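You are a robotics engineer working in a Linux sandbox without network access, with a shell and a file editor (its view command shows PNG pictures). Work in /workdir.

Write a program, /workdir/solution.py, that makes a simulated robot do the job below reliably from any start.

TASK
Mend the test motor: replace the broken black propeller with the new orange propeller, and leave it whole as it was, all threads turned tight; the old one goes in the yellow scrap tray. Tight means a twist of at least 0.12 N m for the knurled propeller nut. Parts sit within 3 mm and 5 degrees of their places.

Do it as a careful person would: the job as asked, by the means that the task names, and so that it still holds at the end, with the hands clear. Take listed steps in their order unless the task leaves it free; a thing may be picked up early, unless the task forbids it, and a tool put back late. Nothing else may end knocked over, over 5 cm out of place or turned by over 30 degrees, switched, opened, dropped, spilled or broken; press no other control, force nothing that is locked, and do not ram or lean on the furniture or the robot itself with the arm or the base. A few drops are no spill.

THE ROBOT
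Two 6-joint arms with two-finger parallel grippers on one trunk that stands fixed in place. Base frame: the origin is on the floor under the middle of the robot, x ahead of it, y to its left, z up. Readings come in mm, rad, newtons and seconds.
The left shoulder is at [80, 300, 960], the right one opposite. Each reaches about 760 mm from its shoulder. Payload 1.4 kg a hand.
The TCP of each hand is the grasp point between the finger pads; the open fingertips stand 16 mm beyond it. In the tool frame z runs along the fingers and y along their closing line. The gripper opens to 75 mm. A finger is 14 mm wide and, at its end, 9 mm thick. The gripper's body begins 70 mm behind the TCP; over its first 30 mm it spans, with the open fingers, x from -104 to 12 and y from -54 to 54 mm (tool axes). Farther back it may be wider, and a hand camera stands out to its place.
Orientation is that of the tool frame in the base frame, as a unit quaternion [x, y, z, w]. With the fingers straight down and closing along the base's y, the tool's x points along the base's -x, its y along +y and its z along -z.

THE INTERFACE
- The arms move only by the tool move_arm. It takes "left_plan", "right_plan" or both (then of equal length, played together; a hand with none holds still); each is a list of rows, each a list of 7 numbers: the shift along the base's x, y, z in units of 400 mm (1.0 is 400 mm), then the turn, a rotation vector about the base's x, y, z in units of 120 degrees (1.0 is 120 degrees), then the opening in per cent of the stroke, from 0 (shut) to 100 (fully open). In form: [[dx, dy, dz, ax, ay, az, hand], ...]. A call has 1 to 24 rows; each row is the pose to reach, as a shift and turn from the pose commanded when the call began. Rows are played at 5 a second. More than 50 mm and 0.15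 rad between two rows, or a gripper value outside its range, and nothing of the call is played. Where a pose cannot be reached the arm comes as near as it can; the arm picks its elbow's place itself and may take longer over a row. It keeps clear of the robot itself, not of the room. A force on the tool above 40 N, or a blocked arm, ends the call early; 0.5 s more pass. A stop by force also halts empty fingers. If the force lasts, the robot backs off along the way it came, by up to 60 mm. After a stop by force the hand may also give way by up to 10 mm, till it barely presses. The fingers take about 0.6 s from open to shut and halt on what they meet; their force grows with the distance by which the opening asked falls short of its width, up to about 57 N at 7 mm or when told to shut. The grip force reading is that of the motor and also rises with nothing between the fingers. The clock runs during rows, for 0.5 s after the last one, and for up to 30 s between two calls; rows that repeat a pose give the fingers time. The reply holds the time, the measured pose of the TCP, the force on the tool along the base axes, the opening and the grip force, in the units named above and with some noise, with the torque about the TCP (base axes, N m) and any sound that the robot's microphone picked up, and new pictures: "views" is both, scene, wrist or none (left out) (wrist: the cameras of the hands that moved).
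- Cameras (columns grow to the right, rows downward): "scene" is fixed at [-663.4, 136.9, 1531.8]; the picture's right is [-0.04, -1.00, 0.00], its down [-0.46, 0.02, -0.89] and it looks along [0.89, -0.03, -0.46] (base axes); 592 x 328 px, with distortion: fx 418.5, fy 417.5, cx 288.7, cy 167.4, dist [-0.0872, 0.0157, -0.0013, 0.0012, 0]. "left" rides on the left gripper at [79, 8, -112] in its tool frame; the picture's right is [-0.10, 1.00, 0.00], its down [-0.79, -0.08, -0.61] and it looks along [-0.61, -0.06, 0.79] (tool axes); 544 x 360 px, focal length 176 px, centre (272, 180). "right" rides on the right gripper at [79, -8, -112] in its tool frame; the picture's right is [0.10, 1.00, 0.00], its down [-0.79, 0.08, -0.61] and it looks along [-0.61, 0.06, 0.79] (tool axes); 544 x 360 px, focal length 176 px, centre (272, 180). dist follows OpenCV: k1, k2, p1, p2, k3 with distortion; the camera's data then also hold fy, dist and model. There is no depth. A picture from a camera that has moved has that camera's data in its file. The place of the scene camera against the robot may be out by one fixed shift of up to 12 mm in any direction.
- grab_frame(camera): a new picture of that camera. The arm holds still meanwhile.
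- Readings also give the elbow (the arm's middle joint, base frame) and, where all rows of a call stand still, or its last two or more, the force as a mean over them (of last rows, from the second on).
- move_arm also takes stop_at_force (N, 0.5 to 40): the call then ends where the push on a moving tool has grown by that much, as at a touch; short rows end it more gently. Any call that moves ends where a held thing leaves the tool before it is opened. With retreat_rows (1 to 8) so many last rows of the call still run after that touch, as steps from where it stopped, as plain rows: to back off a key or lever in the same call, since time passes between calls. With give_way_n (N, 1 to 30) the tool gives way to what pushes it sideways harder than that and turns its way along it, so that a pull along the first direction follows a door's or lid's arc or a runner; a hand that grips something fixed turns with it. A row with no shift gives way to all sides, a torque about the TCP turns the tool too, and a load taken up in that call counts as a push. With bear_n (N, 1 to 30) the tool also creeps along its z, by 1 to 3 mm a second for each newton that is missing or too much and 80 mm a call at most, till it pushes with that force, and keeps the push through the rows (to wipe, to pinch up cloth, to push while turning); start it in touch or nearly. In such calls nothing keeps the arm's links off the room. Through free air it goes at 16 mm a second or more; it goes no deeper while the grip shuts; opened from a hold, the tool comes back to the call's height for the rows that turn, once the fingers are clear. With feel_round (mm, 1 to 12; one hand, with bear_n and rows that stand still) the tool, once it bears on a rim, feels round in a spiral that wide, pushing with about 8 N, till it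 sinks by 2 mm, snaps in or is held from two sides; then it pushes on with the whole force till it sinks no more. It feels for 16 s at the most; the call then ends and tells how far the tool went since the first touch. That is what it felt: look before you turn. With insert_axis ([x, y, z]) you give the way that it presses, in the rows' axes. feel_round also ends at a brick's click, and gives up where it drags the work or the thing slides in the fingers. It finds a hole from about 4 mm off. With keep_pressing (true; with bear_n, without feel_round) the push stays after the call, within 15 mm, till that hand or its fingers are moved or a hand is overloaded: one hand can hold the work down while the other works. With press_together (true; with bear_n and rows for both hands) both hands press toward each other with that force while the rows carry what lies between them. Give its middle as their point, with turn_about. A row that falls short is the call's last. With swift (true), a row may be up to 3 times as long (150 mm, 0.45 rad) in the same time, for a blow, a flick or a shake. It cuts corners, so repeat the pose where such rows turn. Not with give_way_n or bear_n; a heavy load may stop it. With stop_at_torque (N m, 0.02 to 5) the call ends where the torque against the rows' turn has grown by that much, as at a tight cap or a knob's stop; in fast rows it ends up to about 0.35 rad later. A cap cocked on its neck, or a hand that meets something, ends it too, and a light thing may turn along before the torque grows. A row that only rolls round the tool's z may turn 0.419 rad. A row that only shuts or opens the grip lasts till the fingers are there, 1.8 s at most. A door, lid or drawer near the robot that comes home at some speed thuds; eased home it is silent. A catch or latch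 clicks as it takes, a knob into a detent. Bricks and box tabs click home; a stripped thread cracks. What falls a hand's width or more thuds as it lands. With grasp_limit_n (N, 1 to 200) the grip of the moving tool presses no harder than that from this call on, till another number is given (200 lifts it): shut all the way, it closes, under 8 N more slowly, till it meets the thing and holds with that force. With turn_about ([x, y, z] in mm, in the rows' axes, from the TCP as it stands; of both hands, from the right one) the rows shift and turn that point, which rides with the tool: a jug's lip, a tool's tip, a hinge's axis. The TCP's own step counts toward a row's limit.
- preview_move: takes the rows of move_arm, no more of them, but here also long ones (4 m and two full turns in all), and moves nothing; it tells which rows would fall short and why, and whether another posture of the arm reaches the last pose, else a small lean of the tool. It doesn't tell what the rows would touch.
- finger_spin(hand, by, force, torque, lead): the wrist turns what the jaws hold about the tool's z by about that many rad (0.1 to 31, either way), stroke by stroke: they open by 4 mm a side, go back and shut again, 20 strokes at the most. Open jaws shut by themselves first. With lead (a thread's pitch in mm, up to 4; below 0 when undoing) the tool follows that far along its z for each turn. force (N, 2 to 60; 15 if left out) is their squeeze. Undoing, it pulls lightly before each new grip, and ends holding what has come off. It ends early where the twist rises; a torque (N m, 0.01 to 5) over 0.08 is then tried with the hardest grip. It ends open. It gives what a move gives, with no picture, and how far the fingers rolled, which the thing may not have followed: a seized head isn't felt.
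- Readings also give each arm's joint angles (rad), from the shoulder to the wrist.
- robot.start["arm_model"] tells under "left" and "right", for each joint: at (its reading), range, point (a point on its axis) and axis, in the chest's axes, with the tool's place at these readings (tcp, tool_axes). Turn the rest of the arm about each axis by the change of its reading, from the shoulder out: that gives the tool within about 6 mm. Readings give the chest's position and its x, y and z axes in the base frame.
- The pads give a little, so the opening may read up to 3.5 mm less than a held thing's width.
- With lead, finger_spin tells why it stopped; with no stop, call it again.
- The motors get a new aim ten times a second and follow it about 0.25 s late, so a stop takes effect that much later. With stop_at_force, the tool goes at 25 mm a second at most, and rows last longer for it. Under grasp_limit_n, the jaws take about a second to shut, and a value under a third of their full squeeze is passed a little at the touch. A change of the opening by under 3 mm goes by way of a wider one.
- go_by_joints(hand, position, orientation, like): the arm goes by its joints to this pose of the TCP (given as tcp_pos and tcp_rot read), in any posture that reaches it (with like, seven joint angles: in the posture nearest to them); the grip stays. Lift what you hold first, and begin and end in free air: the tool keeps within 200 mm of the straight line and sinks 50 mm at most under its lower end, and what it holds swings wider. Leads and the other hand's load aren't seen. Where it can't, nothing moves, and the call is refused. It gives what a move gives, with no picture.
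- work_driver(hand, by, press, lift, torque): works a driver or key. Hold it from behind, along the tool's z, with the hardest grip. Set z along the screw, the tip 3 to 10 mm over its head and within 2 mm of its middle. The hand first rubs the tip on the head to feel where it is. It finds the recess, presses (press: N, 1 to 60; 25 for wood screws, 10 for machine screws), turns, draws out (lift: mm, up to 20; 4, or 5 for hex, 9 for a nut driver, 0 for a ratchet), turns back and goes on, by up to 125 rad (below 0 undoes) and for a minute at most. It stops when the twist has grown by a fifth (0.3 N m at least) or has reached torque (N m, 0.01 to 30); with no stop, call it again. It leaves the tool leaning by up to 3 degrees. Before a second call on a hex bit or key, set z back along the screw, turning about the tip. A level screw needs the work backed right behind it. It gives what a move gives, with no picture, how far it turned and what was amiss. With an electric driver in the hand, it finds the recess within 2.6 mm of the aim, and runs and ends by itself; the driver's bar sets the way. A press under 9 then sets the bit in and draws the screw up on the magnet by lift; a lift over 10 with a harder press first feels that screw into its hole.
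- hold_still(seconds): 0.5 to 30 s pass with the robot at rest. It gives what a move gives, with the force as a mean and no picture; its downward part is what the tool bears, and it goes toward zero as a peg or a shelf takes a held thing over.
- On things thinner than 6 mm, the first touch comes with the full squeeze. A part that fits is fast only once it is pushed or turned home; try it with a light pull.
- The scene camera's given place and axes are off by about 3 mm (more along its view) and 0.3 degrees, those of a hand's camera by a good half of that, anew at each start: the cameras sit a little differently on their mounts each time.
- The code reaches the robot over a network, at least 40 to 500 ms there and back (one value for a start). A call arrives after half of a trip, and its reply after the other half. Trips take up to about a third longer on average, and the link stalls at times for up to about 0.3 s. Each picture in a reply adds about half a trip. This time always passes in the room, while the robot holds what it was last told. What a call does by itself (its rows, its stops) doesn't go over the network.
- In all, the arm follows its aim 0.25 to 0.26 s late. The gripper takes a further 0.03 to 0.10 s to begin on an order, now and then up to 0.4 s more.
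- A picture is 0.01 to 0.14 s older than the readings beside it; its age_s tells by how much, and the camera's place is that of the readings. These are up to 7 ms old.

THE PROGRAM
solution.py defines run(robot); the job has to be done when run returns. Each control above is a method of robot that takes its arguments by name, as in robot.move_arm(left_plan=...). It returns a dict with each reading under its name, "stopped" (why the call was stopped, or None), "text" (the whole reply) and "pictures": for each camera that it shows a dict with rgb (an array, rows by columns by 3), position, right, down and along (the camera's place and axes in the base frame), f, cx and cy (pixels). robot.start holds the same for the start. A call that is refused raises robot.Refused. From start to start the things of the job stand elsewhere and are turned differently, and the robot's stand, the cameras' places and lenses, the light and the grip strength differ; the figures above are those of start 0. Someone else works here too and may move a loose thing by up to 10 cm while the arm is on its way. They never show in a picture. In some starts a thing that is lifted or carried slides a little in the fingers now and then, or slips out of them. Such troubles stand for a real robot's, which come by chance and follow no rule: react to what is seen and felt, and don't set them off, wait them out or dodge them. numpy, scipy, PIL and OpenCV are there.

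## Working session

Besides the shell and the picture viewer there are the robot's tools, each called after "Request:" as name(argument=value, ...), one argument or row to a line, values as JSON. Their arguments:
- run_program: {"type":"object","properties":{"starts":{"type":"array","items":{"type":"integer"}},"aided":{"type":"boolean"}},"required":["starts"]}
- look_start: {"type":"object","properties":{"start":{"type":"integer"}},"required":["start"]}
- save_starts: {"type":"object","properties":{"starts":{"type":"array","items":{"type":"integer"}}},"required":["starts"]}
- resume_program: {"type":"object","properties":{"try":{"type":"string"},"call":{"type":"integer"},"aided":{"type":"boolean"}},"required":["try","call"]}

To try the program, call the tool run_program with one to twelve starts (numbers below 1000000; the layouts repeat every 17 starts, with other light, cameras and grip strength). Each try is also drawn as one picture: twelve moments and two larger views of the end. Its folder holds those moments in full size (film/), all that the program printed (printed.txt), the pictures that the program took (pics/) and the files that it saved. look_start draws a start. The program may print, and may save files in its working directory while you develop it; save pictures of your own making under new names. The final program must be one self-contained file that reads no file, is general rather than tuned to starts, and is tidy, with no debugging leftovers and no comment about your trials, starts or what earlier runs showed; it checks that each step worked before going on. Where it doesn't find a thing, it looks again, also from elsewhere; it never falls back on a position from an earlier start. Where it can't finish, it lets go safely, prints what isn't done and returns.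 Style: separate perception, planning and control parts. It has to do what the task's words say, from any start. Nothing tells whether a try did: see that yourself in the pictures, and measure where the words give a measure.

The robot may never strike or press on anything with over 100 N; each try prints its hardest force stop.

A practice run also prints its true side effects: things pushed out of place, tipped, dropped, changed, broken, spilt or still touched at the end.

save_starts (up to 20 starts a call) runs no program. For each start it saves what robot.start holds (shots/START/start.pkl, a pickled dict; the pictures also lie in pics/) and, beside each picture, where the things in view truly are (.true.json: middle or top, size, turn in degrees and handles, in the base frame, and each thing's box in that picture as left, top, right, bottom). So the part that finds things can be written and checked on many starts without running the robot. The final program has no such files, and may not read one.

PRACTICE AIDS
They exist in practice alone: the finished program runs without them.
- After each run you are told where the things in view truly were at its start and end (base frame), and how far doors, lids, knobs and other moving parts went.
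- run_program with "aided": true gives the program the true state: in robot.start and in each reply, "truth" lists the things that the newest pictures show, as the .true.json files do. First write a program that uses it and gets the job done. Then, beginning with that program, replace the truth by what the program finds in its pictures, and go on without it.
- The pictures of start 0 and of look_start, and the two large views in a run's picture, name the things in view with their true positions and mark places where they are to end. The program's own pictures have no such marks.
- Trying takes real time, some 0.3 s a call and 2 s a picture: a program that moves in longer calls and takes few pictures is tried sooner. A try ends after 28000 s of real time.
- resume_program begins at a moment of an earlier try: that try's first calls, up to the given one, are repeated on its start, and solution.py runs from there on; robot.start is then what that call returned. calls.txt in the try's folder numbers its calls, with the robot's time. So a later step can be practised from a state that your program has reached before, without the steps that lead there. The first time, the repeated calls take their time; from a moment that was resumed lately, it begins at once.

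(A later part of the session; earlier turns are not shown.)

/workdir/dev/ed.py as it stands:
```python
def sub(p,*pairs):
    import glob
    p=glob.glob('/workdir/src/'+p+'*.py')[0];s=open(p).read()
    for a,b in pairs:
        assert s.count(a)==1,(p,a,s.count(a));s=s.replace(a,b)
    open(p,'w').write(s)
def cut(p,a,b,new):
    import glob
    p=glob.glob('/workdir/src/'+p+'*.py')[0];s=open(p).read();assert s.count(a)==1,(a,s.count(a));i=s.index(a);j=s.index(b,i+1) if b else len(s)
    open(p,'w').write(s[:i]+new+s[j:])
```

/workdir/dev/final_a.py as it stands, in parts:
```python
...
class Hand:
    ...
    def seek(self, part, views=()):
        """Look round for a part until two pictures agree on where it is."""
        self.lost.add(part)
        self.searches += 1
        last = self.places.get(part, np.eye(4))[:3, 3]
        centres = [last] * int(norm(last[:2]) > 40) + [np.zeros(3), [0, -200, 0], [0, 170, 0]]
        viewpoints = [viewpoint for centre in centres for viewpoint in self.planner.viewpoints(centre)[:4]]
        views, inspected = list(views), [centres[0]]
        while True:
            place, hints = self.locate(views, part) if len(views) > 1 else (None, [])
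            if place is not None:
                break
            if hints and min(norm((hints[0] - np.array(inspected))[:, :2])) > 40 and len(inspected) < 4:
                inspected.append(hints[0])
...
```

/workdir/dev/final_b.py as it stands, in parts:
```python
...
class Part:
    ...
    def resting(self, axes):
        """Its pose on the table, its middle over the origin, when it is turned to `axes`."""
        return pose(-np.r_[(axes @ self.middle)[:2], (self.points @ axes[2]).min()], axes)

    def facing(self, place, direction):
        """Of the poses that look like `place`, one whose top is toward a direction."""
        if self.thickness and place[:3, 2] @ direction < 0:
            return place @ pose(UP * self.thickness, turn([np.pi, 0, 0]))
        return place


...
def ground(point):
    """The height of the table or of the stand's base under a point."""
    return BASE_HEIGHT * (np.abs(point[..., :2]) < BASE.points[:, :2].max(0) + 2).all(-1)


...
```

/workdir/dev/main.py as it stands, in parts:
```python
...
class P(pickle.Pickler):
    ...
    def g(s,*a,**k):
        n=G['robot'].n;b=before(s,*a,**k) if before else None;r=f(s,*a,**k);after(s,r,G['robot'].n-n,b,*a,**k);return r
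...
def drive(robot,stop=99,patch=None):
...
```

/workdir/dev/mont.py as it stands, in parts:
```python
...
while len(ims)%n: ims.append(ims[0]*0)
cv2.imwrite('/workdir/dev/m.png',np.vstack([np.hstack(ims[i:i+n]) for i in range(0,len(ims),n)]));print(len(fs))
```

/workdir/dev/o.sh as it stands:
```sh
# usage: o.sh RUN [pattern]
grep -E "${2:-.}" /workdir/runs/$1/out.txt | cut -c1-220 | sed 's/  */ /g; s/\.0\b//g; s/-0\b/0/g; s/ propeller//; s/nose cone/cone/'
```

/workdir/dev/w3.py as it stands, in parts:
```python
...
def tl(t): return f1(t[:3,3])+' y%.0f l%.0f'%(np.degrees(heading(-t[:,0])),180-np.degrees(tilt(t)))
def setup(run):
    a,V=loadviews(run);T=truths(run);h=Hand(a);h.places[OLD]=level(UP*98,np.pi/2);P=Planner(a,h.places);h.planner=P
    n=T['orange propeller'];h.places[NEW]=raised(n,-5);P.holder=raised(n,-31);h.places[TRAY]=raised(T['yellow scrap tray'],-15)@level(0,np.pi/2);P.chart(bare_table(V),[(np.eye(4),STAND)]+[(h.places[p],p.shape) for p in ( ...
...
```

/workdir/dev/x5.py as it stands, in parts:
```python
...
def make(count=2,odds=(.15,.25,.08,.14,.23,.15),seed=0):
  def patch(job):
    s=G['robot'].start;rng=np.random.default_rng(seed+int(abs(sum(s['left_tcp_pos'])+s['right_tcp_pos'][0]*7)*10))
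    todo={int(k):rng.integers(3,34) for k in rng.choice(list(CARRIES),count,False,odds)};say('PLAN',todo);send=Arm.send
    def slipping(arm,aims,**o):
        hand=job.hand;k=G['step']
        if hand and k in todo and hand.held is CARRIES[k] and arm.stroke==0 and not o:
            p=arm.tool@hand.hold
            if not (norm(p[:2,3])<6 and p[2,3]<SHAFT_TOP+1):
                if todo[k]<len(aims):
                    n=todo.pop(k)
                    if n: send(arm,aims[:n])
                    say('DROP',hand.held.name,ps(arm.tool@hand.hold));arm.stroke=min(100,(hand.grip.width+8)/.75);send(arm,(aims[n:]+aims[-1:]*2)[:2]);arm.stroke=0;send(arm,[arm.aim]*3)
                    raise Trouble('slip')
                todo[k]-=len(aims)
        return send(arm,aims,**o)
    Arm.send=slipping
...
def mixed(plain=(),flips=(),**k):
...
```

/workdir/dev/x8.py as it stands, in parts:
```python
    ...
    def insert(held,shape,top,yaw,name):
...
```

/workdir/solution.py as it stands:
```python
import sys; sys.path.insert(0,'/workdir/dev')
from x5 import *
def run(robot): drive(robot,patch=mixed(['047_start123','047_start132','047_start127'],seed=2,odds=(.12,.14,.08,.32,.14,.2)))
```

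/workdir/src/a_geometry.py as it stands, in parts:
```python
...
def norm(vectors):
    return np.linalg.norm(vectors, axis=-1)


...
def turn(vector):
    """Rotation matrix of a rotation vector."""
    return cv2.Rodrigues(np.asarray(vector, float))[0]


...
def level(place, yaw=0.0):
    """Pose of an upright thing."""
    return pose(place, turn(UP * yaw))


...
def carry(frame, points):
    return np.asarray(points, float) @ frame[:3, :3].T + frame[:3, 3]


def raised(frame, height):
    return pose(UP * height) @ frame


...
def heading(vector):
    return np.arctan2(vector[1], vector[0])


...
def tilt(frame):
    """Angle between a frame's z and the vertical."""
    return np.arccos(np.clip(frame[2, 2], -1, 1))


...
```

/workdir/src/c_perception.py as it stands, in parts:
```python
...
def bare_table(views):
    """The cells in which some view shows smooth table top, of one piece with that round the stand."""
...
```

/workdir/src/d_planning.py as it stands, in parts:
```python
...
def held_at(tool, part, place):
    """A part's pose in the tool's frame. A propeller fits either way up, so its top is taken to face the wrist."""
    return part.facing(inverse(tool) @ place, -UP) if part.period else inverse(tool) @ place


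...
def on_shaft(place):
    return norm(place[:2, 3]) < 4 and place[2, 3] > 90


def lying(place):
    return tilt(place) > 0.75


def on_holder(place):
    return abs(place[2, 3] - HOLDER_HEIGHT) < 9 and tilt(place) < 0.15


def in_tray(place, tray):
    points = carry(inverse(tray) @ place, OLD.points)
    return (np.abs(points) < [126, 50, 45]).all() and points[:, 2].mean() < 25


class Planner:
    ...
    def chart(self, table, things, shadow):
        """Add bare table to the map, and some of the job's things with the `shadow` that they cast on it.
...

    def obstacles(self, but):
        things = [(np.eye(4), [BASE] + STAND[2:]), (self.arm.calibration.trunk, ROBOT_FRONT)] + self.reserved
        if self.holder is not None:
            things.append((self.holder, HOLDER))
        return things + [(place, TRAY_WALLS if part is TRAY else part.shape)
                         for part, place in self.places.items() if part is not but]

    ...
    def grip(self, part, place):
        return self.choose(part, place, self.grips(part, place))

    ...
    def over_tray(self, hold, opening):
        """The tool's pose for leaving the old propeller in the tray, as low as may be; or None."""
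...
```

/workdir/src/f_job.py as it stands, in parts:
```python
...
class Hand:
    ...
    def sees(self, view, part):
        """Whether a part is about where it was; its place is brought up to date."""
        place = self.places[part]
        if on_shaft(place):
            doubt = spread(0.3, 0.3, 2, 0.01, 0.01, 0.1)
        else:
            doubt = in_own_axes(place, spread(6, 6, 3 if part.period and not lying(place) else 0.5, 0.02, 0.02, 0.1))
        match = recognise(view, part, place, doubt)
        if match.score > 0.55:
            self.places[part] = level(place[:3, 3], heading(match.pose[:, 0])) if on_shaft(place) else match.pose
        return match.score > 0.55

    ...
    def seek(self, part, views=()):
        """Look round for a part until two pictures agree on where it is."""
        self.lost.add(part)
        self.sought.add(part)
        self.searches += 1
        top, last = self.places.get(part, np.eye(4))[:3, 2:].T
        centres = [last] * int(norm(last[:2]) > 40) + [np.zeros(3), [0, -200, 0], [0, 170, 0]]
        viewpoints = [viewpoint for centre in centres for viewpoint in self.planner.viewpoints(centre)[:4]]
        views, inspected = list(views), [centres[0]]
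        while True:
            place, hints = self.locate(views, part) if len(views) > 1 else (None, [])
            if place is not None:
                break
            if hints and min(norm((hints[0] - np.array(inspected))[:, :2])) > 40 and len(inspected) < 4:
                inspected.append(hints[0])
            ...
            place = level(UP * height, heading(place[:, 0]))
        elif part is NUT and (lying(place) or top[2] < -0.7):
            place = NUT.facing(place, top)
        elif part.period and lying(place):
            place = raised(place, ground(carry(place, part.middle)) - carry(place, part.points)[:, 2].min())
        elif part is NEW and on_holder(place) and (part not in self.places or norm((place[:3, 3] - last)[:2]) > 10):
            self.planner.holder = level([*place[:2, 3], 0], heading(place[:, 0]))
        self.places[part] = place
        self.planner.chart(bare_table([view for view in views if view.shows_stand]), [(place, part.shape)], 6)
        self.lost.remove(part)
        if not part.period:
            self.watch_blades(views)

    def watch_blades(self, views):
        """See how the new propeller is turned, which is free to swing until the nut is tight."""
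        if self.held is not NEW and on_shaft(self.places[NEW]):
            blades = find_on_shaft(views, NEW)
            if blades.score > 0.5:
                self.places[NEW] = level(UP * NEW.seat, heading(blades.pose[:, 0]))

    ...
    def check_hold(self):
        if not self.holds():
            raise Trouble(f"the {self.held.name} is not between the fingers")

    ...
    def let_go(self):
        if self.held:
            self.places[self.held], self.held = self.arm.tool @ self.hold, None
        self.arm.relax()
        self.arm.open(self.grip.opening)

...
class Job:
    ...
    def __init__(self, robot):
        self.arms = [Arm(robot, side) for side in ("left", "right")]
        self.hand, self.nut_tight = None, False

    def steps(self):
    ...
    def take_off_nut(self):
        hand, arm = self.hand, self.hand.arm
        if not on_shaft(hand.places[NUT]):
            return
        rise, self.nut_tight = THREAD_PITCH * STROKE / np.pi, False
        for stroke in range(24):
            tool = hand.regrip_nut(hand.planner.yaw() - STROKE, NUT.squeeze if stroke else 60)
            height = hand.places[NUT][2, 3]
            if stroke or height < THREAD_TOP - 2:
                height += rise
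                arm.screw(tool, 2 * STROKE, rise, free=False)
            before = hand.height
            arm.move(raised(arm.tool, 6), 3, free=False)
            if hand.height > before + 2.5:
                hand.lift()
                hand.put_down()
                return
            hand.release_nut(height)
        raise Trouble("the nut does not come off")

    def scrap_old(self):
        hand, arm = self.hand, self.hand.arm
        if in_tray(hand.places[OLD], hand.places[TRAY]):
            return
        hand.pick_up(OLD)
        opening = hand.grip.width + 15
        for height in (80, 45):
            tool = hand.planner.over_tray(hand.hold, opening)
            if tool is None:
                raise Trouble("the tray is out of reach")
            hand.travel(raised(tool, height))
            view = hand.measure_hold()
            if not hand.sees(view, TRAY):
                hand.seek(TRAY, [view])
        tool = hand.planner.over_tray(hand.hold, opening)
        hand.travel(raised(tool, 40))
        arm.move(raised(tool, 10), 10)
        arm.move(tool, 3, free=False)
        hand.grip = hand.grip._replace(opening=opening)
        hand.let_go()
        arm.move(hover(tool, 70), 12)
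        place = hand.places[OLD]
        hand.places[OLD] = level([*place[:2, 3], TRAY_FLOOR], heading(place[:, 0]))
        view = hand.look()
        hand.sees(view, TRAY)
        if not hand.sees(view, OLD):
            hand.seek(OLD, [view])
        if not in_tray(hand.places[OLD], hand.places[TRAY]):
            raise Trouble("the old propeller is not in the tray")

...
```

Request:
run_program(
  starts=[123,132,127,49,50,51,52,53,54,55,56,57],
  aided=true,
)

```text
start 123: the program ran to its end; ended at 1130 s after 593 calls; force stops 0; side effects: none; picture: runs/048_start123/film.png
truly, at the start (base frame, mm): orange propeller middle [536.0, -23.0, 771.0], turned -103.0 degrees; red nose cone middle [400.0, 40.0, 871.0], turned -90.0 degrees; broken black propeller middle [400.0, 50.0, 843.0], turned -90.0 degrees; scrap tray top [450.0, 250.0, 744.0], turned -90.0 degrees; plywood deck middle [375.0, -370.0, 781.0], turned -90.0 degrees; yellow scrap tray middle [450.0, 250.0, 755.0], turned -90.0 degrees; green servo middle [505.0, -300.0, 763.0], turned -88.0 degrees; red servo middle [505.0, -360.0, 763.0], turned -86.0 degrees; yellow servo middle [505.0, -240.0, 763.0], turned -93.0 degrees; white servo horn middle [590.0, -300.0, 757.0], turned -90.0 degrees; white servo horn middle [590.0, -355.0, 757.0], turned -90.0 degrees; horn holder middle [590.0, -300.0, 748.0], turned -90.0 degrees; white servo horn middle [590.0, -245.0, 757.0], turned -90.0 degrees; black clamp strap middle [545.0, -460.0, 747.0], turned -87.0 degrees; grey receiver middle [410.0, -545.0, 752.0], turned -94.0 degrees; blue radio battery middle [340.0, -545.0, 752.0], turned -85.0 degrees
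truly, at the end (base frame, mm): orange propeller middle [401.0, 40.0, 843.0], turned 90.0 degrees; red nose cone middle [400.0, 40.0, 871.0], turned -91.0 degrees; broken black propeller middle [450.0, 251.0, 749.0], turned -1.0 degrees; scrap tray top [450.0, 250.0, 744.0], turned -90.0 degrees; plywood deck middle [375.0, -370.0, 781.0], turned -90.0 degrees; blue radio battery middle [340.0, -545.0, 752.0], turned -85.0 degrees; grey receiver middle [410.0, -545.0, 752.0], turned -94.0 degrees; yellow scrap tray middle [450.0, 250.0, 755.0], turned -90.0 degrees; red servo middle [505.0, -360.0, 763.0], turned -86.0 degrees; green servo middle [505.0, -300.0, 763.0], turned -88.0 degrees; yellow servo middle [505.0, -240.0, 763.0], turned -93.0 degrees; black clamp strap middle [545.0, -460.0, 747.0], turned -87.0 degrees; white servo horn middle [590.0, -355.0, 757.0], turned -90.0 degrees; white servo horn middle [590.0, -300.0, 757.0], turned -90.0 degrees; horn holder middle [590.0, -300.0, 748.0], turned -90.0 degrees; white servo horn middle [590.0, -245.0, 757.0], turned -90.0 degrees

start 132: the program ran to its end; ended at 1134 s after 552 calls; force stops 0; side effects: none; picture: runs/048_start132/film.png
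truly, at the start (base frame, mm): orange propeller middle [479.0, -183.0, 771.0], turned -81.0 degrees; red nose cone middle [450.0, -60.0, 871.0], turned -90.0 degrees; broken black propeller middle [450.0, -50.0, 843.0], turned -90.0 degrees; scrap tray top [500.0, 150.0, 744.0], turned -90.0 degrees; propeller holder middle [479.0, -183.0, 759.0], turned -81.0 degrees; yellow servo middle [555.0, -340.0, 763.0], turned -93.0 degrees; plywood deck middle [425.0, -470.0, 781.0], turned -90.0 degrees; green servo middle [555.0, -400.0, 763.0], turned -88.0 degrees; yellow scrap tray middle [500.0, 150.0, 755.0], turned -90.0 degrees; red servo middle [555.0, -460.0, 763.0], turned -86.0 degrees; white servo horn middle [640.0, -345.0, 757.0], turned -90.0 degrees; white servo horn middle [640.0, -400.0, 757.0], turned -90.0 degrees; horn holder middle [640.0, -400.0, 748.0], turned -90.0 degrees; black clamp strap middle [595.0, -560.0, 747.0], turned -87.0 degrees; blue radio battery middle [390.0, -645.0, 752.0], turned -85.0 degrees; grey receiver middle [460.0, -645.0, 752.0], turned -94.0 degrees
truly, at the end (base frame, mm): orange propeller middle [450.0, -60.0, 843.0], turned 90.0 degrees; red nose cone middle [450.0, -60.0, 871.0], turned 12.0 degrees; broken black propeller middle [485.0, 146.0, 749.0], turned 169.0 degrees; scrap tray top [500.0, 150.0, 744.0], turned -90.0 degrees; plywood deck middle [425.0, -470.0, 781.0], turned -90.0 degrees; propeller holder middle [478.0, -184.0, 759.0], turned -81.0 degrees; yellow servo middle [555.0, -340.0, 763.0], turned -93.0 degrees; green servo middle [555.0, -400.0, 763.0], turned -88.0 degrees; red servo middle [555.0, -460.0, 763.0], turned -86.0 degrees; white servo horn middle [640.0, -345.0, 757.0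], turned -90.0 degrees; yellow scrap tray middle [500.0, 150.0, 755.0], turned -90.0 degrees; white servo horn middle [640.0, -400.0, 757.0], turned -90.0 degrees; horn holder middle [640.0, -400.0, 748.0], turned -90.0 degrees; blue radio battery middle [390.0, -645.0, 752.0], turned -85.0 degrees; grey receiver middle [460.0, -645.0, 752.0], turned -94.0 degrees; black clamp strap middle [595.0, -560.0, 747.0], turned -87.0 degrees

start 127: the program ran to its end; ended at 995 s after 503 calls; force stops 0; side effects: none; picture: runs/048_start127/film.png
truly, at the start (base frame, mm): orange propeller middle [501.0, -16.0, 771.0], turned -102.0 degrees; red nose cone middle [400.0, -60.0, 871.0], turned -90.0 degrees; broken black propeller middle [400.0, -50.0, 843.0], turned -90.0 degrees; scrap tray top [450.0, 150.0, 744.0], turned -90.0 degrees; yellow servo middle [505.0, -340.0, 763.0], turned -93.0 degrees; green servo middle [505.0, -400.0, 763.0], turned -88.0 degrees; plywood deck middle [375.0, -470.0, 781.0], turned -90.0 degrees; yellow scrap tray middle [450.0, 150.0, 755.0], turned -90.0 degrees; red servo middle [505.0, -460.0, 763.0], turned -86.0 degrees; white servo horn middle [590.0, -345.0, 757.0], turned -90.0 degrees; horn holder middle [590.0, -400.0, 748.0], turned -90.0 degrees; propeller holder middle [501.0, -16.0, 759.0], turned -102.0 degrees; black clamp strap middle [545.0, -560.0, 747.0], turned -87.0 degrees; grey receiver middle [410.0, -645.0, 752.0], turned -94.0 degrees; radio deck leaflet middle [734.0, -470.0, 873.0], turned -90.0 degrees; propeller leaflet middle [706.0, -18.0, 873.0], turned -90.0 degrees
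truly, at the end (base frame, mm): orange propeller middle [400.0, -60.0, 843.0], turned -89.0 degrees; red nose cone middle [400.0, -60.0, 871.0], turned -89.0 degrees; broken black propeller middle [433.0, 151.0, 749.0], turned -179.0 degrees; scrap tray top [450.0, 150.0, 744.0], turned -90.0 degrees; yellow servo middle [505.0, -340.0, 763.0], turned -93.0 degrees; plywood deck middle [375.0, -470.0, 781.0], turned -90.0 degrees; green servo middle [505.0, -400.0, 763.0], turned -88.0 degrees; red servo middle [505.0, -460.0, 763.0], turned -86.0 degrees; white servo horn middle [590.0, -345.0, 757.0], turned -90.0 degrees; horn holder middle [590.0, -400.0, 748.0], turned -90.0 degrees; yellow scrap tray middle [450.0, 150.0, 755.0], turned -90.0 degrees; propeller holder middle [499.0, -19.0, 759.0], turned -102.0 degrees; black clamp strap middle [545.0, -560.0, 747.0], turned -87.0 degrees; blue radio battery middle [340.0, -645.0, 752.0], turned -85.0 degrees; grey receiver middle [410.0, -645.0, 752.0], turned -94.0 degrees

start 49: the program ran to its end; ended at 1158 s after 540 calls; force stops 0; side effects: prop broken was dropped, not set down; picture: runs/048_start49/film.png
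truly, at the start (base frame, mm): orange propeller middle [439.0, -284.0, 771.0], turned -93.0 degrees; red nose cone middle [400.0, -160.0, 871.0], turned -90.0 degrees; broken black propeller middle [400.0, -150.0, 843.0], turned -90.0 degrees; scrap tray top [450.0, 50.0, 744.0], turned -90.0 degrees; propeller holder middle [439.0, -284.0, 759.0], turned -93.0 degrees; yellow servo middle [505.0, -440.0, 763.0], turned -93.0 degrees; green servo middle [505.0, -500.0, 763.0], turned -88.0 degrees; yellow scrap tray middle [450.0, 50.0, 755.0], turned -90.0 degrees; plywood deck middle [375.0, -570.0, 781.0], turned -90.0 degrees; red servo middle [505.0, -560.0, 763.0], turned -86.0 degrees; horn holder middle [590.0, -500.0, 748.0], turned -90.0 degrees; white servo horn middle [590.0, -555.0, 757.0], turned -90.0 degrees; propeller leaflet middle [707.0, -92.0, 873.0], turned -90.0 degrees; black clamp strap middle [545.0, -660.0, 747.0], turned -87.0 degrees; radio deck leaflet middle [734.0, -570.0, 873.0], turned -90.0 degrees
truly, at the end (base frame, mm): orange propeller middle [400.0, -160.0, 843.0], turned -90.0 degrees; red nose cone middle [400.0, -160.0, 871.0], turned -89.0 degrees; broken black propeller middle [443.0, 43.0, 749.0], turned 179.0 degrees; scrap tray top [450.0, 50.0, 744.0], turned -90.0 degrees; propeller holder middle [441.0, -283.0, 759.0], turned -94.0 degrees; yellow servo middle [505.0, -440.0, 763.0], turned -93.0 degrees; green servo middle [505.0, -500.0, 763.0], turned -88.0 degrees; plywood deck middle [375.0, -570.0, 781.0], turned -90.0 degrees; white servo horn middle [590.0, -445.0, 757.0], turned -90.0 degrees; red servo middle [505.0, -560.0, 763.0], turned -86.0 degrees; white servo horn middle [590.0, -500.0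, 757.0], turned -90.0 degrees; horn holder middle [590.0, -500.0, 748.0], turned -90.0 degrees; white servo horn middle [590.0, -555.0, 757.0], turned -90.0 degrees; yellow scrap tray middle [450.0, 50.0, 755.0], turned -90.0 degrees; propeller leaflet middle [707.0, -92.0, 873.0], turned -90.0 degrees

start 50: the program ran to its end; ended at 1187 s after 597 calls; force stops 0; side effects: none; picture: runs/048_start50/film.png
truly, at the start (base frame, mm): orange propeller middle [544.0, -213.0, 771.0], turned -105.0 degrees; red nose cone middle [450.0, -160.0, 871.0], turned -90.0 degrees; broken black propeller middle [450.0, -150.0, 843.0], turned -90.0 degrees; scrap tray top [500.0, 50.0, 744.0], turned -90.0 degrees; propeller holder middle [544.0, -213.0, 759.0], turned -105.0 degrees; green servo middle [555.0, -500.0, 763.0], turned -88.0 degrees; plywood deck middle [425.0, -570.0, 781.0], turned -90.0 degrees; yellow scrap tray middle [500.0, 50.0, 755.0], turned -90.0 degrees; red servo middle [555.0, -560.0, 763.0], turned -86.0 degrees; white servo horn middle [640.0, -500.0, 757.0], turned -90.0 degrees; horn holder middle [640.0, -500.0, 748.0], turned -90.0 degrees; white servo horn middle [640.0, -555.0, 757.0], turned -90.0 degrees; black clamp strap middle [595.0, -660.0, 747.0], turned -87.0 degrees; propeller leaflet middle [772.0, -85.0, 873.0], turned -92.0 degrees
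truly, at the end (base frame, mm): orange propeller middle [450.0, -160.0, 843.0], turned 90.0 degrees; red nose cone middle [450.0, -160.0, 871.0], turned 148.0 degrees; broken black propeller middle [481.0, 50.0, 749.0], turned -179.0 degrees; scrap tray top [500.0, 50.0, 744.0], turned -90.0 degrees; propeller holder middle [544.0, -213.0, 759.0], turned -105.0 degrees; yellow servo middle [555.0, -440.0, 763.0], turned -93.0 degrees; plywood deck middle [425.0, -570.0, 781.0], turned -90.0 degrees; green servo middle [555.0, -500.0, 763.0], turned -88.0 degrees; red servo middle [555.0, -560.0, 763.0], turned -86.0 degrees; horn holder middle [640.0, -500.0, 748.0], turned -90.0 degrees

start 51: the program ran to its end; ended at 1033 s after 530 calls; force stops 0; side effects: none; picture: runs/048_start51/film.png
truly, at the start (base frame, mm): orange propeller middle [584.0, 179.0, 771.0], turned -38.0 degrees; red nose cone middle [396.0, 170.0, 871.0], turned -45.0 degrees; broken black propeller middle [389.0, 176.0, 843.0], turned -45.0 degrees; yellow scrap tray middle [283.0, 354.0, 755.0], turned -45.0 degrees; propeller leaflet middle [584.0, 440.0, 873.0], turned -48.0 degrees; propeller holder middle [584.0, 179.0, 759.0], turned -38.0 degrees; plywood deck middle [668.0, -138.0, 781.0], turned -45.0 degrees; blue radio battery middle [767.0, -286.0, 752.0], turned -40.0 degrees; yellow servo middle [668.0, 46.0, 763.0], turned -48.0 degrees; white servo horn middle [732.0, 103.0, 757.0], turned -45.0 degrees; grey receiver middle [817.0, -237.0, 752.0], turned -49.0 degrees
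truly, at the end (base frame, mm): orange propeller middle [396.0, 170.0, 843.0], turned -45.0 degrees; red nose cone middle [396.0, 170.0, 871.0], turned -27.0 degrees; broken black propeller middle [283.0, 353.0, 749.0], turned 45.0 degrees; yellow scrap tray middle [283.0, 354.0, 755.0], turned -45.0 degrees; propeller leaflet middle [584.0, 440.0, 873.0], turned -48.0 degrees; propeller holder middle [582.0, 177.0, 759.0], turned -38.0 degrees

start 52: the program ran to its end; ended at 1718 s after 787 calls; force stops 0; side effects: none; picture: runs/048_start52/film.png
truly, at the start (base frame, mm): orange propeller middle [588.0, -147.0, 771.0], turned -104.0 degrees; red nose cone middle [450.0, -60.0, 871.0], turned -90.0 degrees; broken black propeller middle [450.0, -50.0, 843.0], turned -90.0 degrees; scrap tray top [500.0, 150.0, 744.0], turned -90.0 degrees; yellow servo middle [555.0, -340.0, 763.0], turned -93.0 degrees; plywood deck middle [425.0, -470.0, 781.0], turned -90.0 degrees; yellow scrap tray middle [500.0, 150.0, 755.0], turned -90.0 degrees; red servo middle [555.0, -460.0, 763.0], turned -86.0 degrees; white servo horn middle [640.0, -345.0, 757.0], turned -90.0 degrees; propeller holder middle [588.0, -147.0, 759.0], turned -104.0 degrees; horn holder middle [640.0, -400.0, 748.0], turned -90.0 degrees; black clamp strap middle [595.0, -560.0, 747.0], turned -87.0 degrees; blue radio battery middle [390.0, -645.0, 752.0], turned -85.0 degrees; grey receiver middle [460.0, -645.0, 752.0], turned -94.0 degrees; radio deck leaflet middle [784.0, -470.0, 873.0], turned -90.0 degrees
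truly, at the end (base frame, mm): orange propeller middle [450.0, -59.0, 843.0], turned 90.0 degrees; red nose cone middle [450.0, -60.0, 871.0], turned -74.0 degrees; broken black propeller middle [472.0, 146.0, 749.0], turned 178.0 degrees; scrap tray top [500.0, 150.0, 744.0], turned -90.0 degrees; plywood deck middle [425.0, -470.0, 781.0], turned -90.0 degrees; yellow servo middle [555.0, -340.0, 763.0], turned -93.0 degrees; green servo middle [555.0, -400.0, 763.0], turned -88.0 degrees; red servo middle [555.0, -460.0, 763.0], turned -86.0 degrees; white servo horn middle [640.0, -345.0, 757.0], turned -90.0 degrees; propeller holder middle [589.0, -147.0, 759.0], turned -104.0 degrees; yellow scrap tray middle [500.0, 150.0, 755.0], turned -90.0 degrees; white servo horn middle [640.0, -400.0, 757.0], turned -90.0 degrees; horn holder middle [640.0, -400.0, 748.0], turned -90.0 degrees; white servo horn middle [640.0, -455.0, 757.0], turned -90.0 degrees; blue radio battery middle [390.0, -645.0, 752.0], turned -85.0 degrees; grey receiver middle [460.0, -645.0, 752.0], turned -94.0 degrees

start 53: the program ran to its end; ended at 1108 s after 530 calls; force stops 0; side effects: none; picture: runs/048_start53/film.png
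truly, at the start (base frame, mm): orange propeller middle [563.0, -184.0, 771.0], turned -86.0 degrees; red nose cone middle [450.0, -160.0, 871.0], turned -90.0 degrees; broken black propeller middle [450.0, -150.0, 843.0], turned -90.0 degrees; scrap tray top [500.0, 50.0, 744.0], turned -90.0 degrees; yellow servo middle [555.0, -440.0, 763.0], turned -93.0 degrees; propeller holder middle [563.0, -184.0, 759.0], turned -86.0 degrees; green servo middle [555.0, -500.0, 763.0], turned -88.0 degrees; plywood deck middle [425.0, -570.0, 781.0], turned -90.0 degrees; yellow scrap tray middle [500.0, 50.0, 755.0], turned -90.0 degrees; red servo middle [555.0, -560.0, 763.0], turned -86.0 degrees; horn holder middle [640.0, -500.0, 748.0], turned -90.0 degrees; white servo horn middle [640.0, -555.0, 757.0], turned -90.0 degrees; propeller leaflet middle [760.0, -86.0, 873.0], turned -89.0 degrees; black clamp strap middle [595.0, -660.0, 747.0], turned -87.0 degrees
truly, at the end (base frame, mm): orange propeller middle [450.0, -160.0, 843.0], turned 90.0 degrees; red nose cone middle [450.0, -160.0, 871.0], turned -87.0 degrees; broken black propeller middle [501.0, 53.0, 749.0], turned -176.0 degrees; scrap tray top [500.0, 50.0, 744.0], turned -90.0 degrees; yellow servo middle [555.0, -440.0, 763.0], turned -93.0 degrees; propeller holder middle [563.0, -184.0, 759.0], turned -87.0 degrees; plywood deck middle [425.0, -570.0, 781.0], turned -90.0 degrees; green servo middle [555.0, -500.0, 763.0], turned -88.0 degrees; red servo middle [555.0, -560.0, 763.0], turned -86.0 degrees; horn holder middle [640.0, -500.0, 748.0], turned -90.0 degrees

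start 54: the program ran to its end; ended at 1223 s after 584 calls; force stops 0; side effects: none; picture: runs/048_start54/film.png
truly, at the start (base frame, mm): orange propeller middle [584.0, -156.0, 771.0], turned -68.0 degrees; red nose cone middle [450.0, -160.0, 871.0], turned -90.0 degrees; broken black propeller middle [450.0, -150.0, 843.0], turned -90.0 degrees; scrap tray top [500.0, 50.0, 744.0], turned -90.0 degrees; propeller holder middle [584.0, -156.0, 759.0], turned -68.0 degrees; green servo middle [555.0, -500.0, 763.0], turned -88.0 degrees; plywood deck middle [425.0, -570.0, 781.0], turned -90.0 degrees; yellow scrap tray middle [500.0, 50.0, 755.0], turned -90.0 degrees; white servo horn middle [640.0, -445.0, 757.0], turned -90.0 degrees; red servo middle [555.0, -560.0, 763.0], turned -86.0 degrees; white servo horn middle [640.0, -500.0, 757.0], turned -90.0 degrees; horn holder middle [640.0, -500.0, 748.0], turned -90.0 degrees; white servo horn middle [640.0, -555.0, 757.0], turned -90.0 degrees; propeller leaflet middle [777.0, -97.0, 873.0], turned -88.0 degrees; black clamp strap middle [595.0, -660.0, 747.0], turned -87.0 degrees
truly, at the end (base frame, mm): orange propeller middle [450.0, -160.0, 843.0], turned 90.0 degrees; red nose cone middle [450.0, -160.0, 871.0], turned -91.0 degrees; broken black propeller middle [498.0, 44.0, 749.0], turned -180.0 degrees; scrap tray top [500.0, 45.0, 744.0], turned -90.0 degrees; yellow servo middle [555.0, -440.0, 763.0], turned -93.0 degrees; plywood deck middle [425.0, -570.0, 781.0], turned -90.0 degrees; green servo middle [555.0, -500.0, 763.0], turned -88.0 degrees; propeller holder middle [589.0, -156.0, 759.0], turned -68.0 degrees; white servo horn middle [640.0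, -445.0, 757.0], turned -90.0 degrees; red servo middle [555.0, -560.0, 763.0], turned -86.0 degrees; white servo horn middle [640.0, -500.0, 757.0], turned -90.0 degrees; horn holder middle [640.0, -500.0, 748.0], turned -90.0 degrees

start 55: the program ran to its end; ended at 1161 s after 572 calls; force stops 0; side effects: none; picture: runs/048_start55/film.png
truly, at the start (base frame, mm): orange propeller middle [536.0, -23.0, 771.0], turned -103.0 degrees; red nose cone middle [400.0, 40.0, 871.0], turned -90.0 degrees; broken black propeller middle [400.0, 50.0, 843.0], turned -90.0 degrees; scrap tray top [450.0, 250.0, 744.0], turned -90.0 degrees; plywood deck middle [375.0, -370.0, 781.0], turned -90.0 degrees; yellow scrap tray middle [450.0, 250.0, 755.0], turned -90.0 degrees; green servo middle [505.0, -300.0, 763.0], turned -88.0 degrees; red servo middle [505.0, -360.0, 763.0], turned -86.0 degrees; yellow servo middle [505.0, -240.0, 763.0], turned -93.0 degrees; white servo horn middle [590.0, -300.0, 757.0], turned -90.0 degrees; white servo horn middle [590.0, -355.0, 757.0], turned -90.0 degrees; white servo horn middle [590.0, -245.0, 757.0], turned -90.0 degrees; horn holder middle [590.0, -300.0, 748.0], turned -90.0 degrees; black clamp strap middle [545.0, -460.0, 747.0], turned -87.0 degrees; grey receiver middle [410.0, -545.0, 752.0], turned -94.0 degrees; blue radio battery middle [340.0, -545.0, 752.0], turned -85.0 degrees
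truly, at the end (base frame, mm): orange propeller middle [399.0, 40.0, 843.0], turned 91.0 degrees; red nose cone middle [400.0, 40.0, 871.0], turned -91.0 degrees; broken black propeller middle [449.0, 250.0, 749.0], turned 0.0 degrees; scrap tray top [450.0, 250.0, 744.0], turned -90.0 degrees; plywood deck middle [375.0, -370.0, 781.0], turned -90.0 degrees; blue radio battery middle [340.0, -545.0, 752.0], turned -85.0 degrees; grey receiver middle [410.0, -545.0, 752.0], turned -94.0 degrees; yellow scrap tray middle [450.0, 250.0, 755.0], turned -90.0 degrees; red servo middle [505.0, -360.0, 763.0], turned -86.0 degrees; green servo middle [505.0, -300.0, 763.0], turned -88.0 degrees; yellow servo middle [505.0, -240.0, 763.0], turned -93.0 degrees; black clamp strap middle [545.0, -460.0, 747.0], turned -87.0 degrees; white servo horn middle [590.0, -355.0, 757.0], turned -90.0 degrees; white servo horn middle [590.0, -300.0, 757.0], turned -90.0 degrees; horn holder middle [590.0, -300.0, 748.0], turned -90.0 degrees; white servo horn middle [590.0, -245.0, 757.0], turned -90.0 degrees

start 56: the program ran to its end; ended at 1121 s after 520 calls; force stops 0; side effects: none; picture: runs/048_start56/film.png
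truly, at the start (base frame, mm): orange propeller middle [602.0, -167.0, 771.0], turned -74.0 degrees; red nose cone middle [450.0, -110.0, 871.0], turned -90.0 degrees; broken black propeller middle [450.0, -100.0, 843.0], turned -90.0 degrees; scrap tray top [500.0, 100.0, 744.0], turned -90.0 degrees; yellow servo middle [555.0, -390.0, 763.0], turned -93.0 degrees; green servo middle [555.0, -450.0, 763.0], turned -88.0 degrees; plywood deck middle [425.0, -520.0, 781.0], turned -90.0 degrees; yellow scrap tray middle [500.0, 100.0, 755.0], turned -90.0 degrees; propeller holder middle [602.0, -167.0, 759.0], turned -74.0 degrees; red servo middle [555.0, -510.0, 763.0], turned -86.0 degrees; white servo horn middle [640.0, -395.0, 757.0], turned -90.0 degrees; white servo horn middle [640.0, -450.0, 757.0], turned -90.0 degrees; horn holder middle [640.0, -450.0, 748.0], turned -90.0 degrees; white servo horn middle [640.0, -505.0, 757.0], turned -90.0 degrees; black clamp strap middle [595.0, -610.0, 747.0], turned -87.0 degrees; blue radio battery middle [390.0, -695.0, 752.0], turned -85.0 degrees
truly, at the end (base frame, mm): orange propeller middle [450.0, -110.0, 843.0], turned 91.0 degrees; red nose cone middle [450.0, -110.0, 871.0], turned -79.0 degrees; broken black propeller middle [481.0, 97.0, 749.0], turned -179.0 degrees; scrap tray top [500.0, 100.0, 744.0], turned -90.0 degrees; yellow servo middle [555.0, -390.0, 763.0], turned -93.0 degrees; plywood deck middle [425.0, -520.0, 781.0], turned -90.0 degrees; green servo middle [555.0, -450.0, 763.0], turned -88.0 degrees; red servo middle [555.0, -510.0, 763.0], turned -86.0 degrees; propeller holder middle [603.0, -167.0, 759.0], turned -74.0 degrees; white servo horn middle [640.0, -395.0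, 757.0], turned -90.0 degrees; horn holder middle [640.0, -450.0, 748.0], turned -90.0 degrees; yellow scrap tray middle [500.0, 100.0, 755.0], turned -90.0 degrees; white servo horn middle [640.0, -505.0, 757.0], turned -90.0 degrees

start 57: the program ran to its end; ended at 1373 s after 608 calls; force stops 0; side effects: none; picture: runs/048_start57/film.png
truly, at the start (base frame, mm): orange propeller middle [465.0, 208.0, 771.0], turned -78.0 degrees; red nose cone middle [361.0, 205.0, 871.0], turned -45.0 degrees; broken black propeller middle [354.0, 212.0, 843.0], turned -45.0 degrees; scrap tray top [247.0, 389.0, 744.0], turned -45.0 degrees; propeller holder middle [465.0, 208.0, 759.0], turned -78.0 degrees; propeller leaflet middle [535.0, 461.0, 873.0], turned -45.0 degrees; yellow scrap tray middle [247.0, 389.0, 755.0], turned -45.0 degrees; plywood deck middle [633.0, -103.0, 781.0], turned -45.0 degrees; yellow servo middle [633.0, 81.0, 763.0], turned -48.0 degrees; white servo horn middle [696.0, 138.0, 757.0], turned -45.0 degrees; blue radio battery middle [732.0, -251.0, 752.0], turned -40.0 degrees; green servo middle [675.0, 39.0, 763.0], turned -43.0 degrees; white servo horn middle [735.0, 99.0, 757.0], turned -45.0 degrees; horn holder middle [735.0, 99.0, 748.0], turned -45.0 degrees; grey receiver middle [781.0, -202.0, 752.0], turned -49.0 degrees
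truly, at the end (base frame, mm): orange propeller middle [360.0, 205.0, 843.0], turned 135.0 degrees; red nose cone middle [361.0, 205.0, 871.0], turned -29.0 degrees; broken black propeller middle [261.0, 404.0, 749.0], turned 45.0 degrees; scrap tray top [247.0, 389.0, 744.0], turned -45.0 degrees; yellow scrap tray middle [247.0, 389.0, 755.0], turned -45.0 degrees; propeller holder middle [466.0, 208.0, 759.0], turned -80.0 degrees; propeller leaflet middle [535.0, 461.0, 873.0], turned -45.0 degrees; yellow servo middle [633.0, 81.0, 763.0], turned -48.0 degrees
```

```bash
cd /workdir; cp dev/final_b.py solution.py; for s in 123 132 127 49 50 51 52 53 54 55 56 57; do echo "== $s"; sh dev/o.sh 048_start$s "DROP|Mishap|FOUND (cone|nose|nut|black|orange).*TRUE|shove|FAILED|Error|Trace|settle False|MISSES" | grep -v "^ 1[0-9] " | sed 's/the arm was stopped (stopped in//; s/; the commanded.*//' | cut -c1-125; done
```

```text
== 123
Mishap:  row 11 (left hand): the held thing left the tool
 188 413 FOUND nut [0 0 115] y2 t0 TRUE [0 0 115] y88 t0 1 2 views 0.00
== 132
Mishap:  row 9 (right hand): the held thing left the tool
 41 103 FOUND cone [-65.3 -135.4 0.1] y-6 t0.6 TRUE [-65 -136 0] y5 t0 1 2 views 1.00
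== 127
== 49
 176 430 DROP nut [-29.5 -157.6 162.7] y24 t0.2
Mishap: slip.
 187 454 FOUND nut [-28.4 -165.7 0.4] y1 t0.6 TRUE [-29 -165 0] y-12 t0 1 2 views 0.80
 204 490 DROP black [39.6 210 88.6] y0 t5
Mishap: slip.
 220 521 FOUND black [33.6 204.4 6.4] y0 t0.2 TRUE [43 203 3.5] y179 t0 1 2 views 0.93
== 50
 31 86 DROP cone [-16 -136.1 34.2] y-135 t0.1
Mishap:  row 2 (right hand): the held thing left the tool
 43 109 FOUND cone [-16.7 -134.1 0.6] y-2 t0.4 TRUE [-17 -134 0] y136 t0 1 2 views 1.00
 309 650 DROP nut [17.8 -184.9 17.2] y-6 t0.6
Mishap: slip.
 322 677 FOUND nut [18 -186.3 2.9] y-2 t0.5 TRUE [18 -184 0] y167 t0 1 2 views 1.00
Mishap:  row 8 (right hand): the held thing left the tool
 562 1116 FOUND cone [-15.6 -134.1 -1.1] y1 t0.2 TRUE [-16 -134 0] y148 t0 1 2 views 1.00
== 51
 28 72 DROP cone [81.5 58.2 161.6] y23 t0.3
Mishap: slip.
 39 93 FOUND cone [80.8 59 -1.1] y3 t1.5 TRUE [79.9 58.7 0] y-68 t0 1 2 views 1.00
 217 469 DROP orange [139.5 -126.7 39.1] y97 t2.7
Mishap: slip.
 229 488 FOUND orange [141.6 -129.1 17.7] y93 t5.1 TRUE [137.2 -127.3 25.5] y-86 t0 1 2 views 1.00
 265 568 FOUND cone [165.5 64.3 0.3] y2 t1 TRUE [164.8 64.3 0] y-69 t0 1 2 views 1.00
== 52
 227 510 DROP orange [129.9 -82.8 169.3] y75 t2.7
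Mishap: slip.
 239 537 FOUND orange [86.4 -68.6 10.2] y79 t87.1 TRUE [81 -66 4.5] y-101 t96 1 2 views 0.81
 239 537 shove orange [70.7 -68.5 27] y79 t17.2[-29.4 5.8 8]
 257 586 FOUND orange [66.5 -63.4 0.9] y83 t2.1 TRUE [67 -63 0.5] y-97 t0 1 2 views 0.96
 309 691 DROP nut [1.5 -117.5 161.3] y50 t0.2
Mishap: slip.
 321 713 FOUND cone [-19.9 -204.7 -2.8] y-5 t2.4 TRUE [-20 -202 0] y-79 t0 1 2 views 1.00
 324 726 FOUND nut [-21.8 -77.2 12.8] y12 t89.8 TRUE [-20 -83 5] y12 t90 2 2 views 0.95
 381 856 FOUND nut [-89.6 -56.2 0] y0 t0.4 TRUE [-89 -56 0] y-144 t180 1 2 views 1.00
Mishap: the nut's thread does not catch.
 512 1183 FOUND nut [-86.9 -99.4 12] y2 t89.3 TRUE [-86 -93 5] y-178 t90 2 3 views 0.96
 541 1259 FOUND nut [-86.5 -57.1 0] y-1 t0.4 TRUE [-86 -57 0] y-143 t0 1 2 views 1.00
== 53
 227 521 DROP orange [25.8 -93.2 157.4] y143 t9.9
Mishap: slip.
 239 545 FOUND orange [30.3 -89.8 0.6] y177 t1 TRUE [30 -90 0.5] y-3 t0 1 2 views 0.95
 477 1011 DROP cone [12.4 -137.1 7.3] y-105 t0.2
Mishap: slip.
== 54
 173 400 DROP nut [-51.2 -185 56.1] y-30 t0
Mishap: slip.
 190 440 FOUND nut [-49.9 -178 8] y-34 t87.7 TRUE [-52 -184 0] y151 t0 3 4 views 0.65
 229 522 DROP orange [136.8 5.6 48.8] y112 t2.9
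Mishap: slip.
 241 546 FOUND orange [139.6 6.4 18.8] y113 t5.2 TRUE [136 4 25.5] y-66 t0 1 2 views 0.96
 330 741 FOUND nut [54.9 -107.3 -1.2] y5 t1 TRUE [55 -107 0] y13 t0 1 2 views 0.72
== 55
 169 375 DROP nut [-64.9 -24.2 166.4] y-23 t1
Mishap: slip.
 180 395 FOUND nut [-64.2 -25.3 0.6] y-2 t0.2 TRUE [-64 -25 0] y-166 t0 1 2 views 0.68
 200 434 DROP black [59.6 208 45] y180 t0.3
Mishap: slip.
 213 460 FOUND black [59.2 210.4 5.6] y179 t1 TRUE [49 210 3.5] y0 t0 1 2 views 0.91
 276 615 MISSES nut [-62 -26.2 0.6] y-2 t0.2 TRUE [-64 -25 0] y-166 t0
 283 633 FOUND nut [-64.5 -25.5 4.2] y-1 t0.9 TRUE [-64 -25 0] y-166 t0 2 3 views 0.76
== 56
 172 405 DROP nut [-54 -184.8 34.1] y-30 t0.3
Mishap: slip.
 185 433 FOUND nut [-54.6 -184.9 -1.5] y7 t0.9 TRUE [-55 -184 0] y152 t0 1 2 views 0.88
 234 536 DROP orange [146 -59.2 78.2] y105 t1.2
Mishap: slip.
 255 587 FOUND nut [-55.2 -184.7 0.1] y0 t1.3 TRUE [-55 -184 0] y152 t0 3 4 views 0.96
 255 587 FOUND orange [83.8 -71.7 0.8] y108 t1.2 TRUE [84 -71 0.5] y-73 t0 4 2 views 0.95
== 57
 197 470 DROP black [61.2 94.4 165.6] y130 t0.9
Mishap: slip.
 207 488 FOUND cone [104.3 120.6 0.1] y1 t1.3 TRUE [102.5 120.9 0] y-73 t0 1 2 views 1.00
 210 500 FOUND black [13.5 74.2 9.1] y-1 t83.5 TRUE [18.4 79.2 4.5] y-1 t96 2 2 views 0.71
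 210 500 shove black [13.8 89.7 26.7] y179 t0[0.7 30 8]
 228 547 FOUND black [28.6 93.7 2] y175 t1.9 TRUE [17.7 94 0.5] y-5 t0 1 2 views 0.94
 269 650 DROP orange [70.7 -65.1 165.4] y57 t2.4
Mishap: slip.
 289 704 FOUND nut [-39.4 -110.5 0.2] y5 t1.9 TRUE [-40.3 -109.6 0] y-197 t0 3 4 views 0.88
 289 704 FOUND orange [29.5 -38.7 9.4] y31 t6.7 TRUE [29 -37.5 7.5] y-149 t0 4 2 views 0.90
 356 854 MISSES nut [-40.6 -110.6 0.2] y5 t1.8 TRUE [-40.3 -109.6 0] y-197 t0
 363 872 FOUND nut [-40.3 -110.9 0.6] y-7 t2.2 TRUE [-40.3 -109.6 0] y-197 t0 2 3 views 0.95
```

```bash
cd /workdir; cat > /tmp/e8.py <<'EOF'
import sys; sys.path.insert(0,'/workdir/dev')
from ed import *
cut('f','''        if on_shaft(place):
            height = np.clip(place[2, 3], NUT.seat''','''        self.planner.chart(bare_table([view''','''        self.places[part] = place = self.at_rest(part, place)
        if part is NEW and on_holder(place) and not self.planner.over_peg(place):
            self.planner.holder = level([*place[:2, 3], 0], heading(place[:, 0]))
''')
sub('f',('''        top, last = self.places.get(part, np.eye(4))[:3, 2:].T
''','''        last = self.places.get(part, np.eye(4))[:3, 3]
'''),
('''    def watch_blades(self''','''    def at_rest(self, part, place):
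        """The place where a part was found, put right by how the part can rest there."""
        if on_shaft(place):
            height = np.clip(place[2, 3], NUT.seat, THREAD_TOP) if part is NUT else part.seat
            return level(UP * height, heading(place[:, 0]))
        if part is NUT and (lying(place) or self.places[NUT][2, 2] < -0.7):
            return NUT.facing(place, self.places[NUT][:3, 2])
        if part.period and lying(place):
            return raised(place, ground(carry(place, part.middle)) - carry(place, part.points)[:, 2].min())
        if part is NEW and self.planner.over_peg(place) and tilt(place) < 0.2:
            return level([*self.planner.holder[:2, 3], HOLDER_HEIGHT], heading(place[:, 0]))
        return place

    def watch_blades(self'''),
('''        self.hand, self.nut_tight = None, False
''','''        self.hand, self.nut_tight, self.old_laid = None, False, False
'''),
('''        hand, arm = self.hand, self.hand.arm
        if in_tray(hand.places[OLD], hand.places[TRAY]):
            return
''','''        """Lay the old propeller in the tray. If it has fallen in, it is laid down properly once more."""
        hand, arm = self.hand, self.hand.arm
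        if in_tray(hand.places[OLD], hand.places[TRAY]):
            if self.old_laid or hand.planner.grip(OLD, hand.places[OLD]) is None:
                return
            self.old_laid = True
'''),
('''        hand.grip = hand.grip._replace(opening=opening)
        hand.let_go()
''','''        hand.check_hold()
        hand.grip, self.old_laid = hand.grip._replace(opening=opening), True
        hand.let_go()
'''))
sub('d',('''    def obstacles(self, but):''','''    def over_peg(self, place):
        """Whether a place is in line with the peg of the new propeller's holder."""
        return self.holder is not None and norm((place - self.holder)[:2, 3]) < 9

    def obstacles(self, but):'''))
EOF
python /tmp/e8.py; cd dev; cat > w13.py <<'EOF'
from w3 import *
for run in sys.argv[1:]:
    h,P=setup('../runs/024_start'+run);h.places[CONE]=level([-4,-136,0]);h.places[NUT]=level([-64,-160,0]);o=run
    for x,y,yaw,roll in ((-10,0,0,0),(10,8,180,0),(0,-20,5,0),(0,28,178,0),(0,5,10,1.47),(0,34,0,0)):
        p=h.places[TRAY]@level([x,y,4],np.radians(yaw))@OLD.resting(turn([roll,0,0]));h.places[OLD]=p;t=time.time();g=P.grip(OLD,p)
        o+=' | %s %s'%(in_tray(p,h.places[TRAY]),g and tl(g.tool)+' op%d'%g.opening)
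        if g: t=P.over_tray(held_at(g.tool,OLD,p),g.width+15);o+=' z%.0f'%(t@held_at(g.tool,OLD,p))[2,3] if t is not None else ' NONE'
    print(o,flush=True)
EOF
(python w13.py 26 17 > /tmp/a1.txt 2>&1 &  python w13.py 20 22 > /tmp/a2.txt 2>&1; wait); cat /tmp/a1.txt /tmp/a2.txt | sed 's/  */ /g; s/\.0\b//g'
```

```text
26 | True [40 210 23.8] y-0 l0 op36 z6 | True [60 218 23.8] y-0 l0 op36 z6 | True [50 190 23.8] y5 l0 op27 z6 | True None | True [49.8 216 23.8] y10 l6 op30 z15 | True None
17 | True [40.2 210 23.8] y-0 l0 op36 z6 | True [60.2 218 23.8] y0 l0 op36 z6 | True [50.2 190 23.8] y5 l0 op27 z6 | True None | True [50 216 23.8] y10 l6 op30 z15 | True None
20 | True [35.7 210 22.9] y-0 l26 op36 z6 | True [55.7 218 22.9] y-0 l26 op27 z6 | True [45.7 189.6 22.9] y5 l26 op27 z6 | True None | True [46.2 214.6 23.3] y10 l22 op30 z15 | True None
22 | True [35.1 209.5 23.9] y-2 l29 op36 z6 | True [54.6 217.1 24.6] y-4 l33 op36 z6 | True [45.6 189.5 23] y5 l26 op27 z7 | True None | True None | True None
```

```bash
cd /workdir; cat > solution.py <<'EOF'
import sys; sys.path.insert(0,'/workdir/dev')
from x5 import *
def run(robot): drive(robot,patch=mixed(seed=3,count=3,odds=(.14,.14,.26,.18,.13,.15)))
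EOF
sed -i 's/rng.integers(3,34)/rng.integers(6,30)/' dev/x5.py; python -c "import solution"; cp -r src /tmp/src_0520
```

```text
(no output)
```

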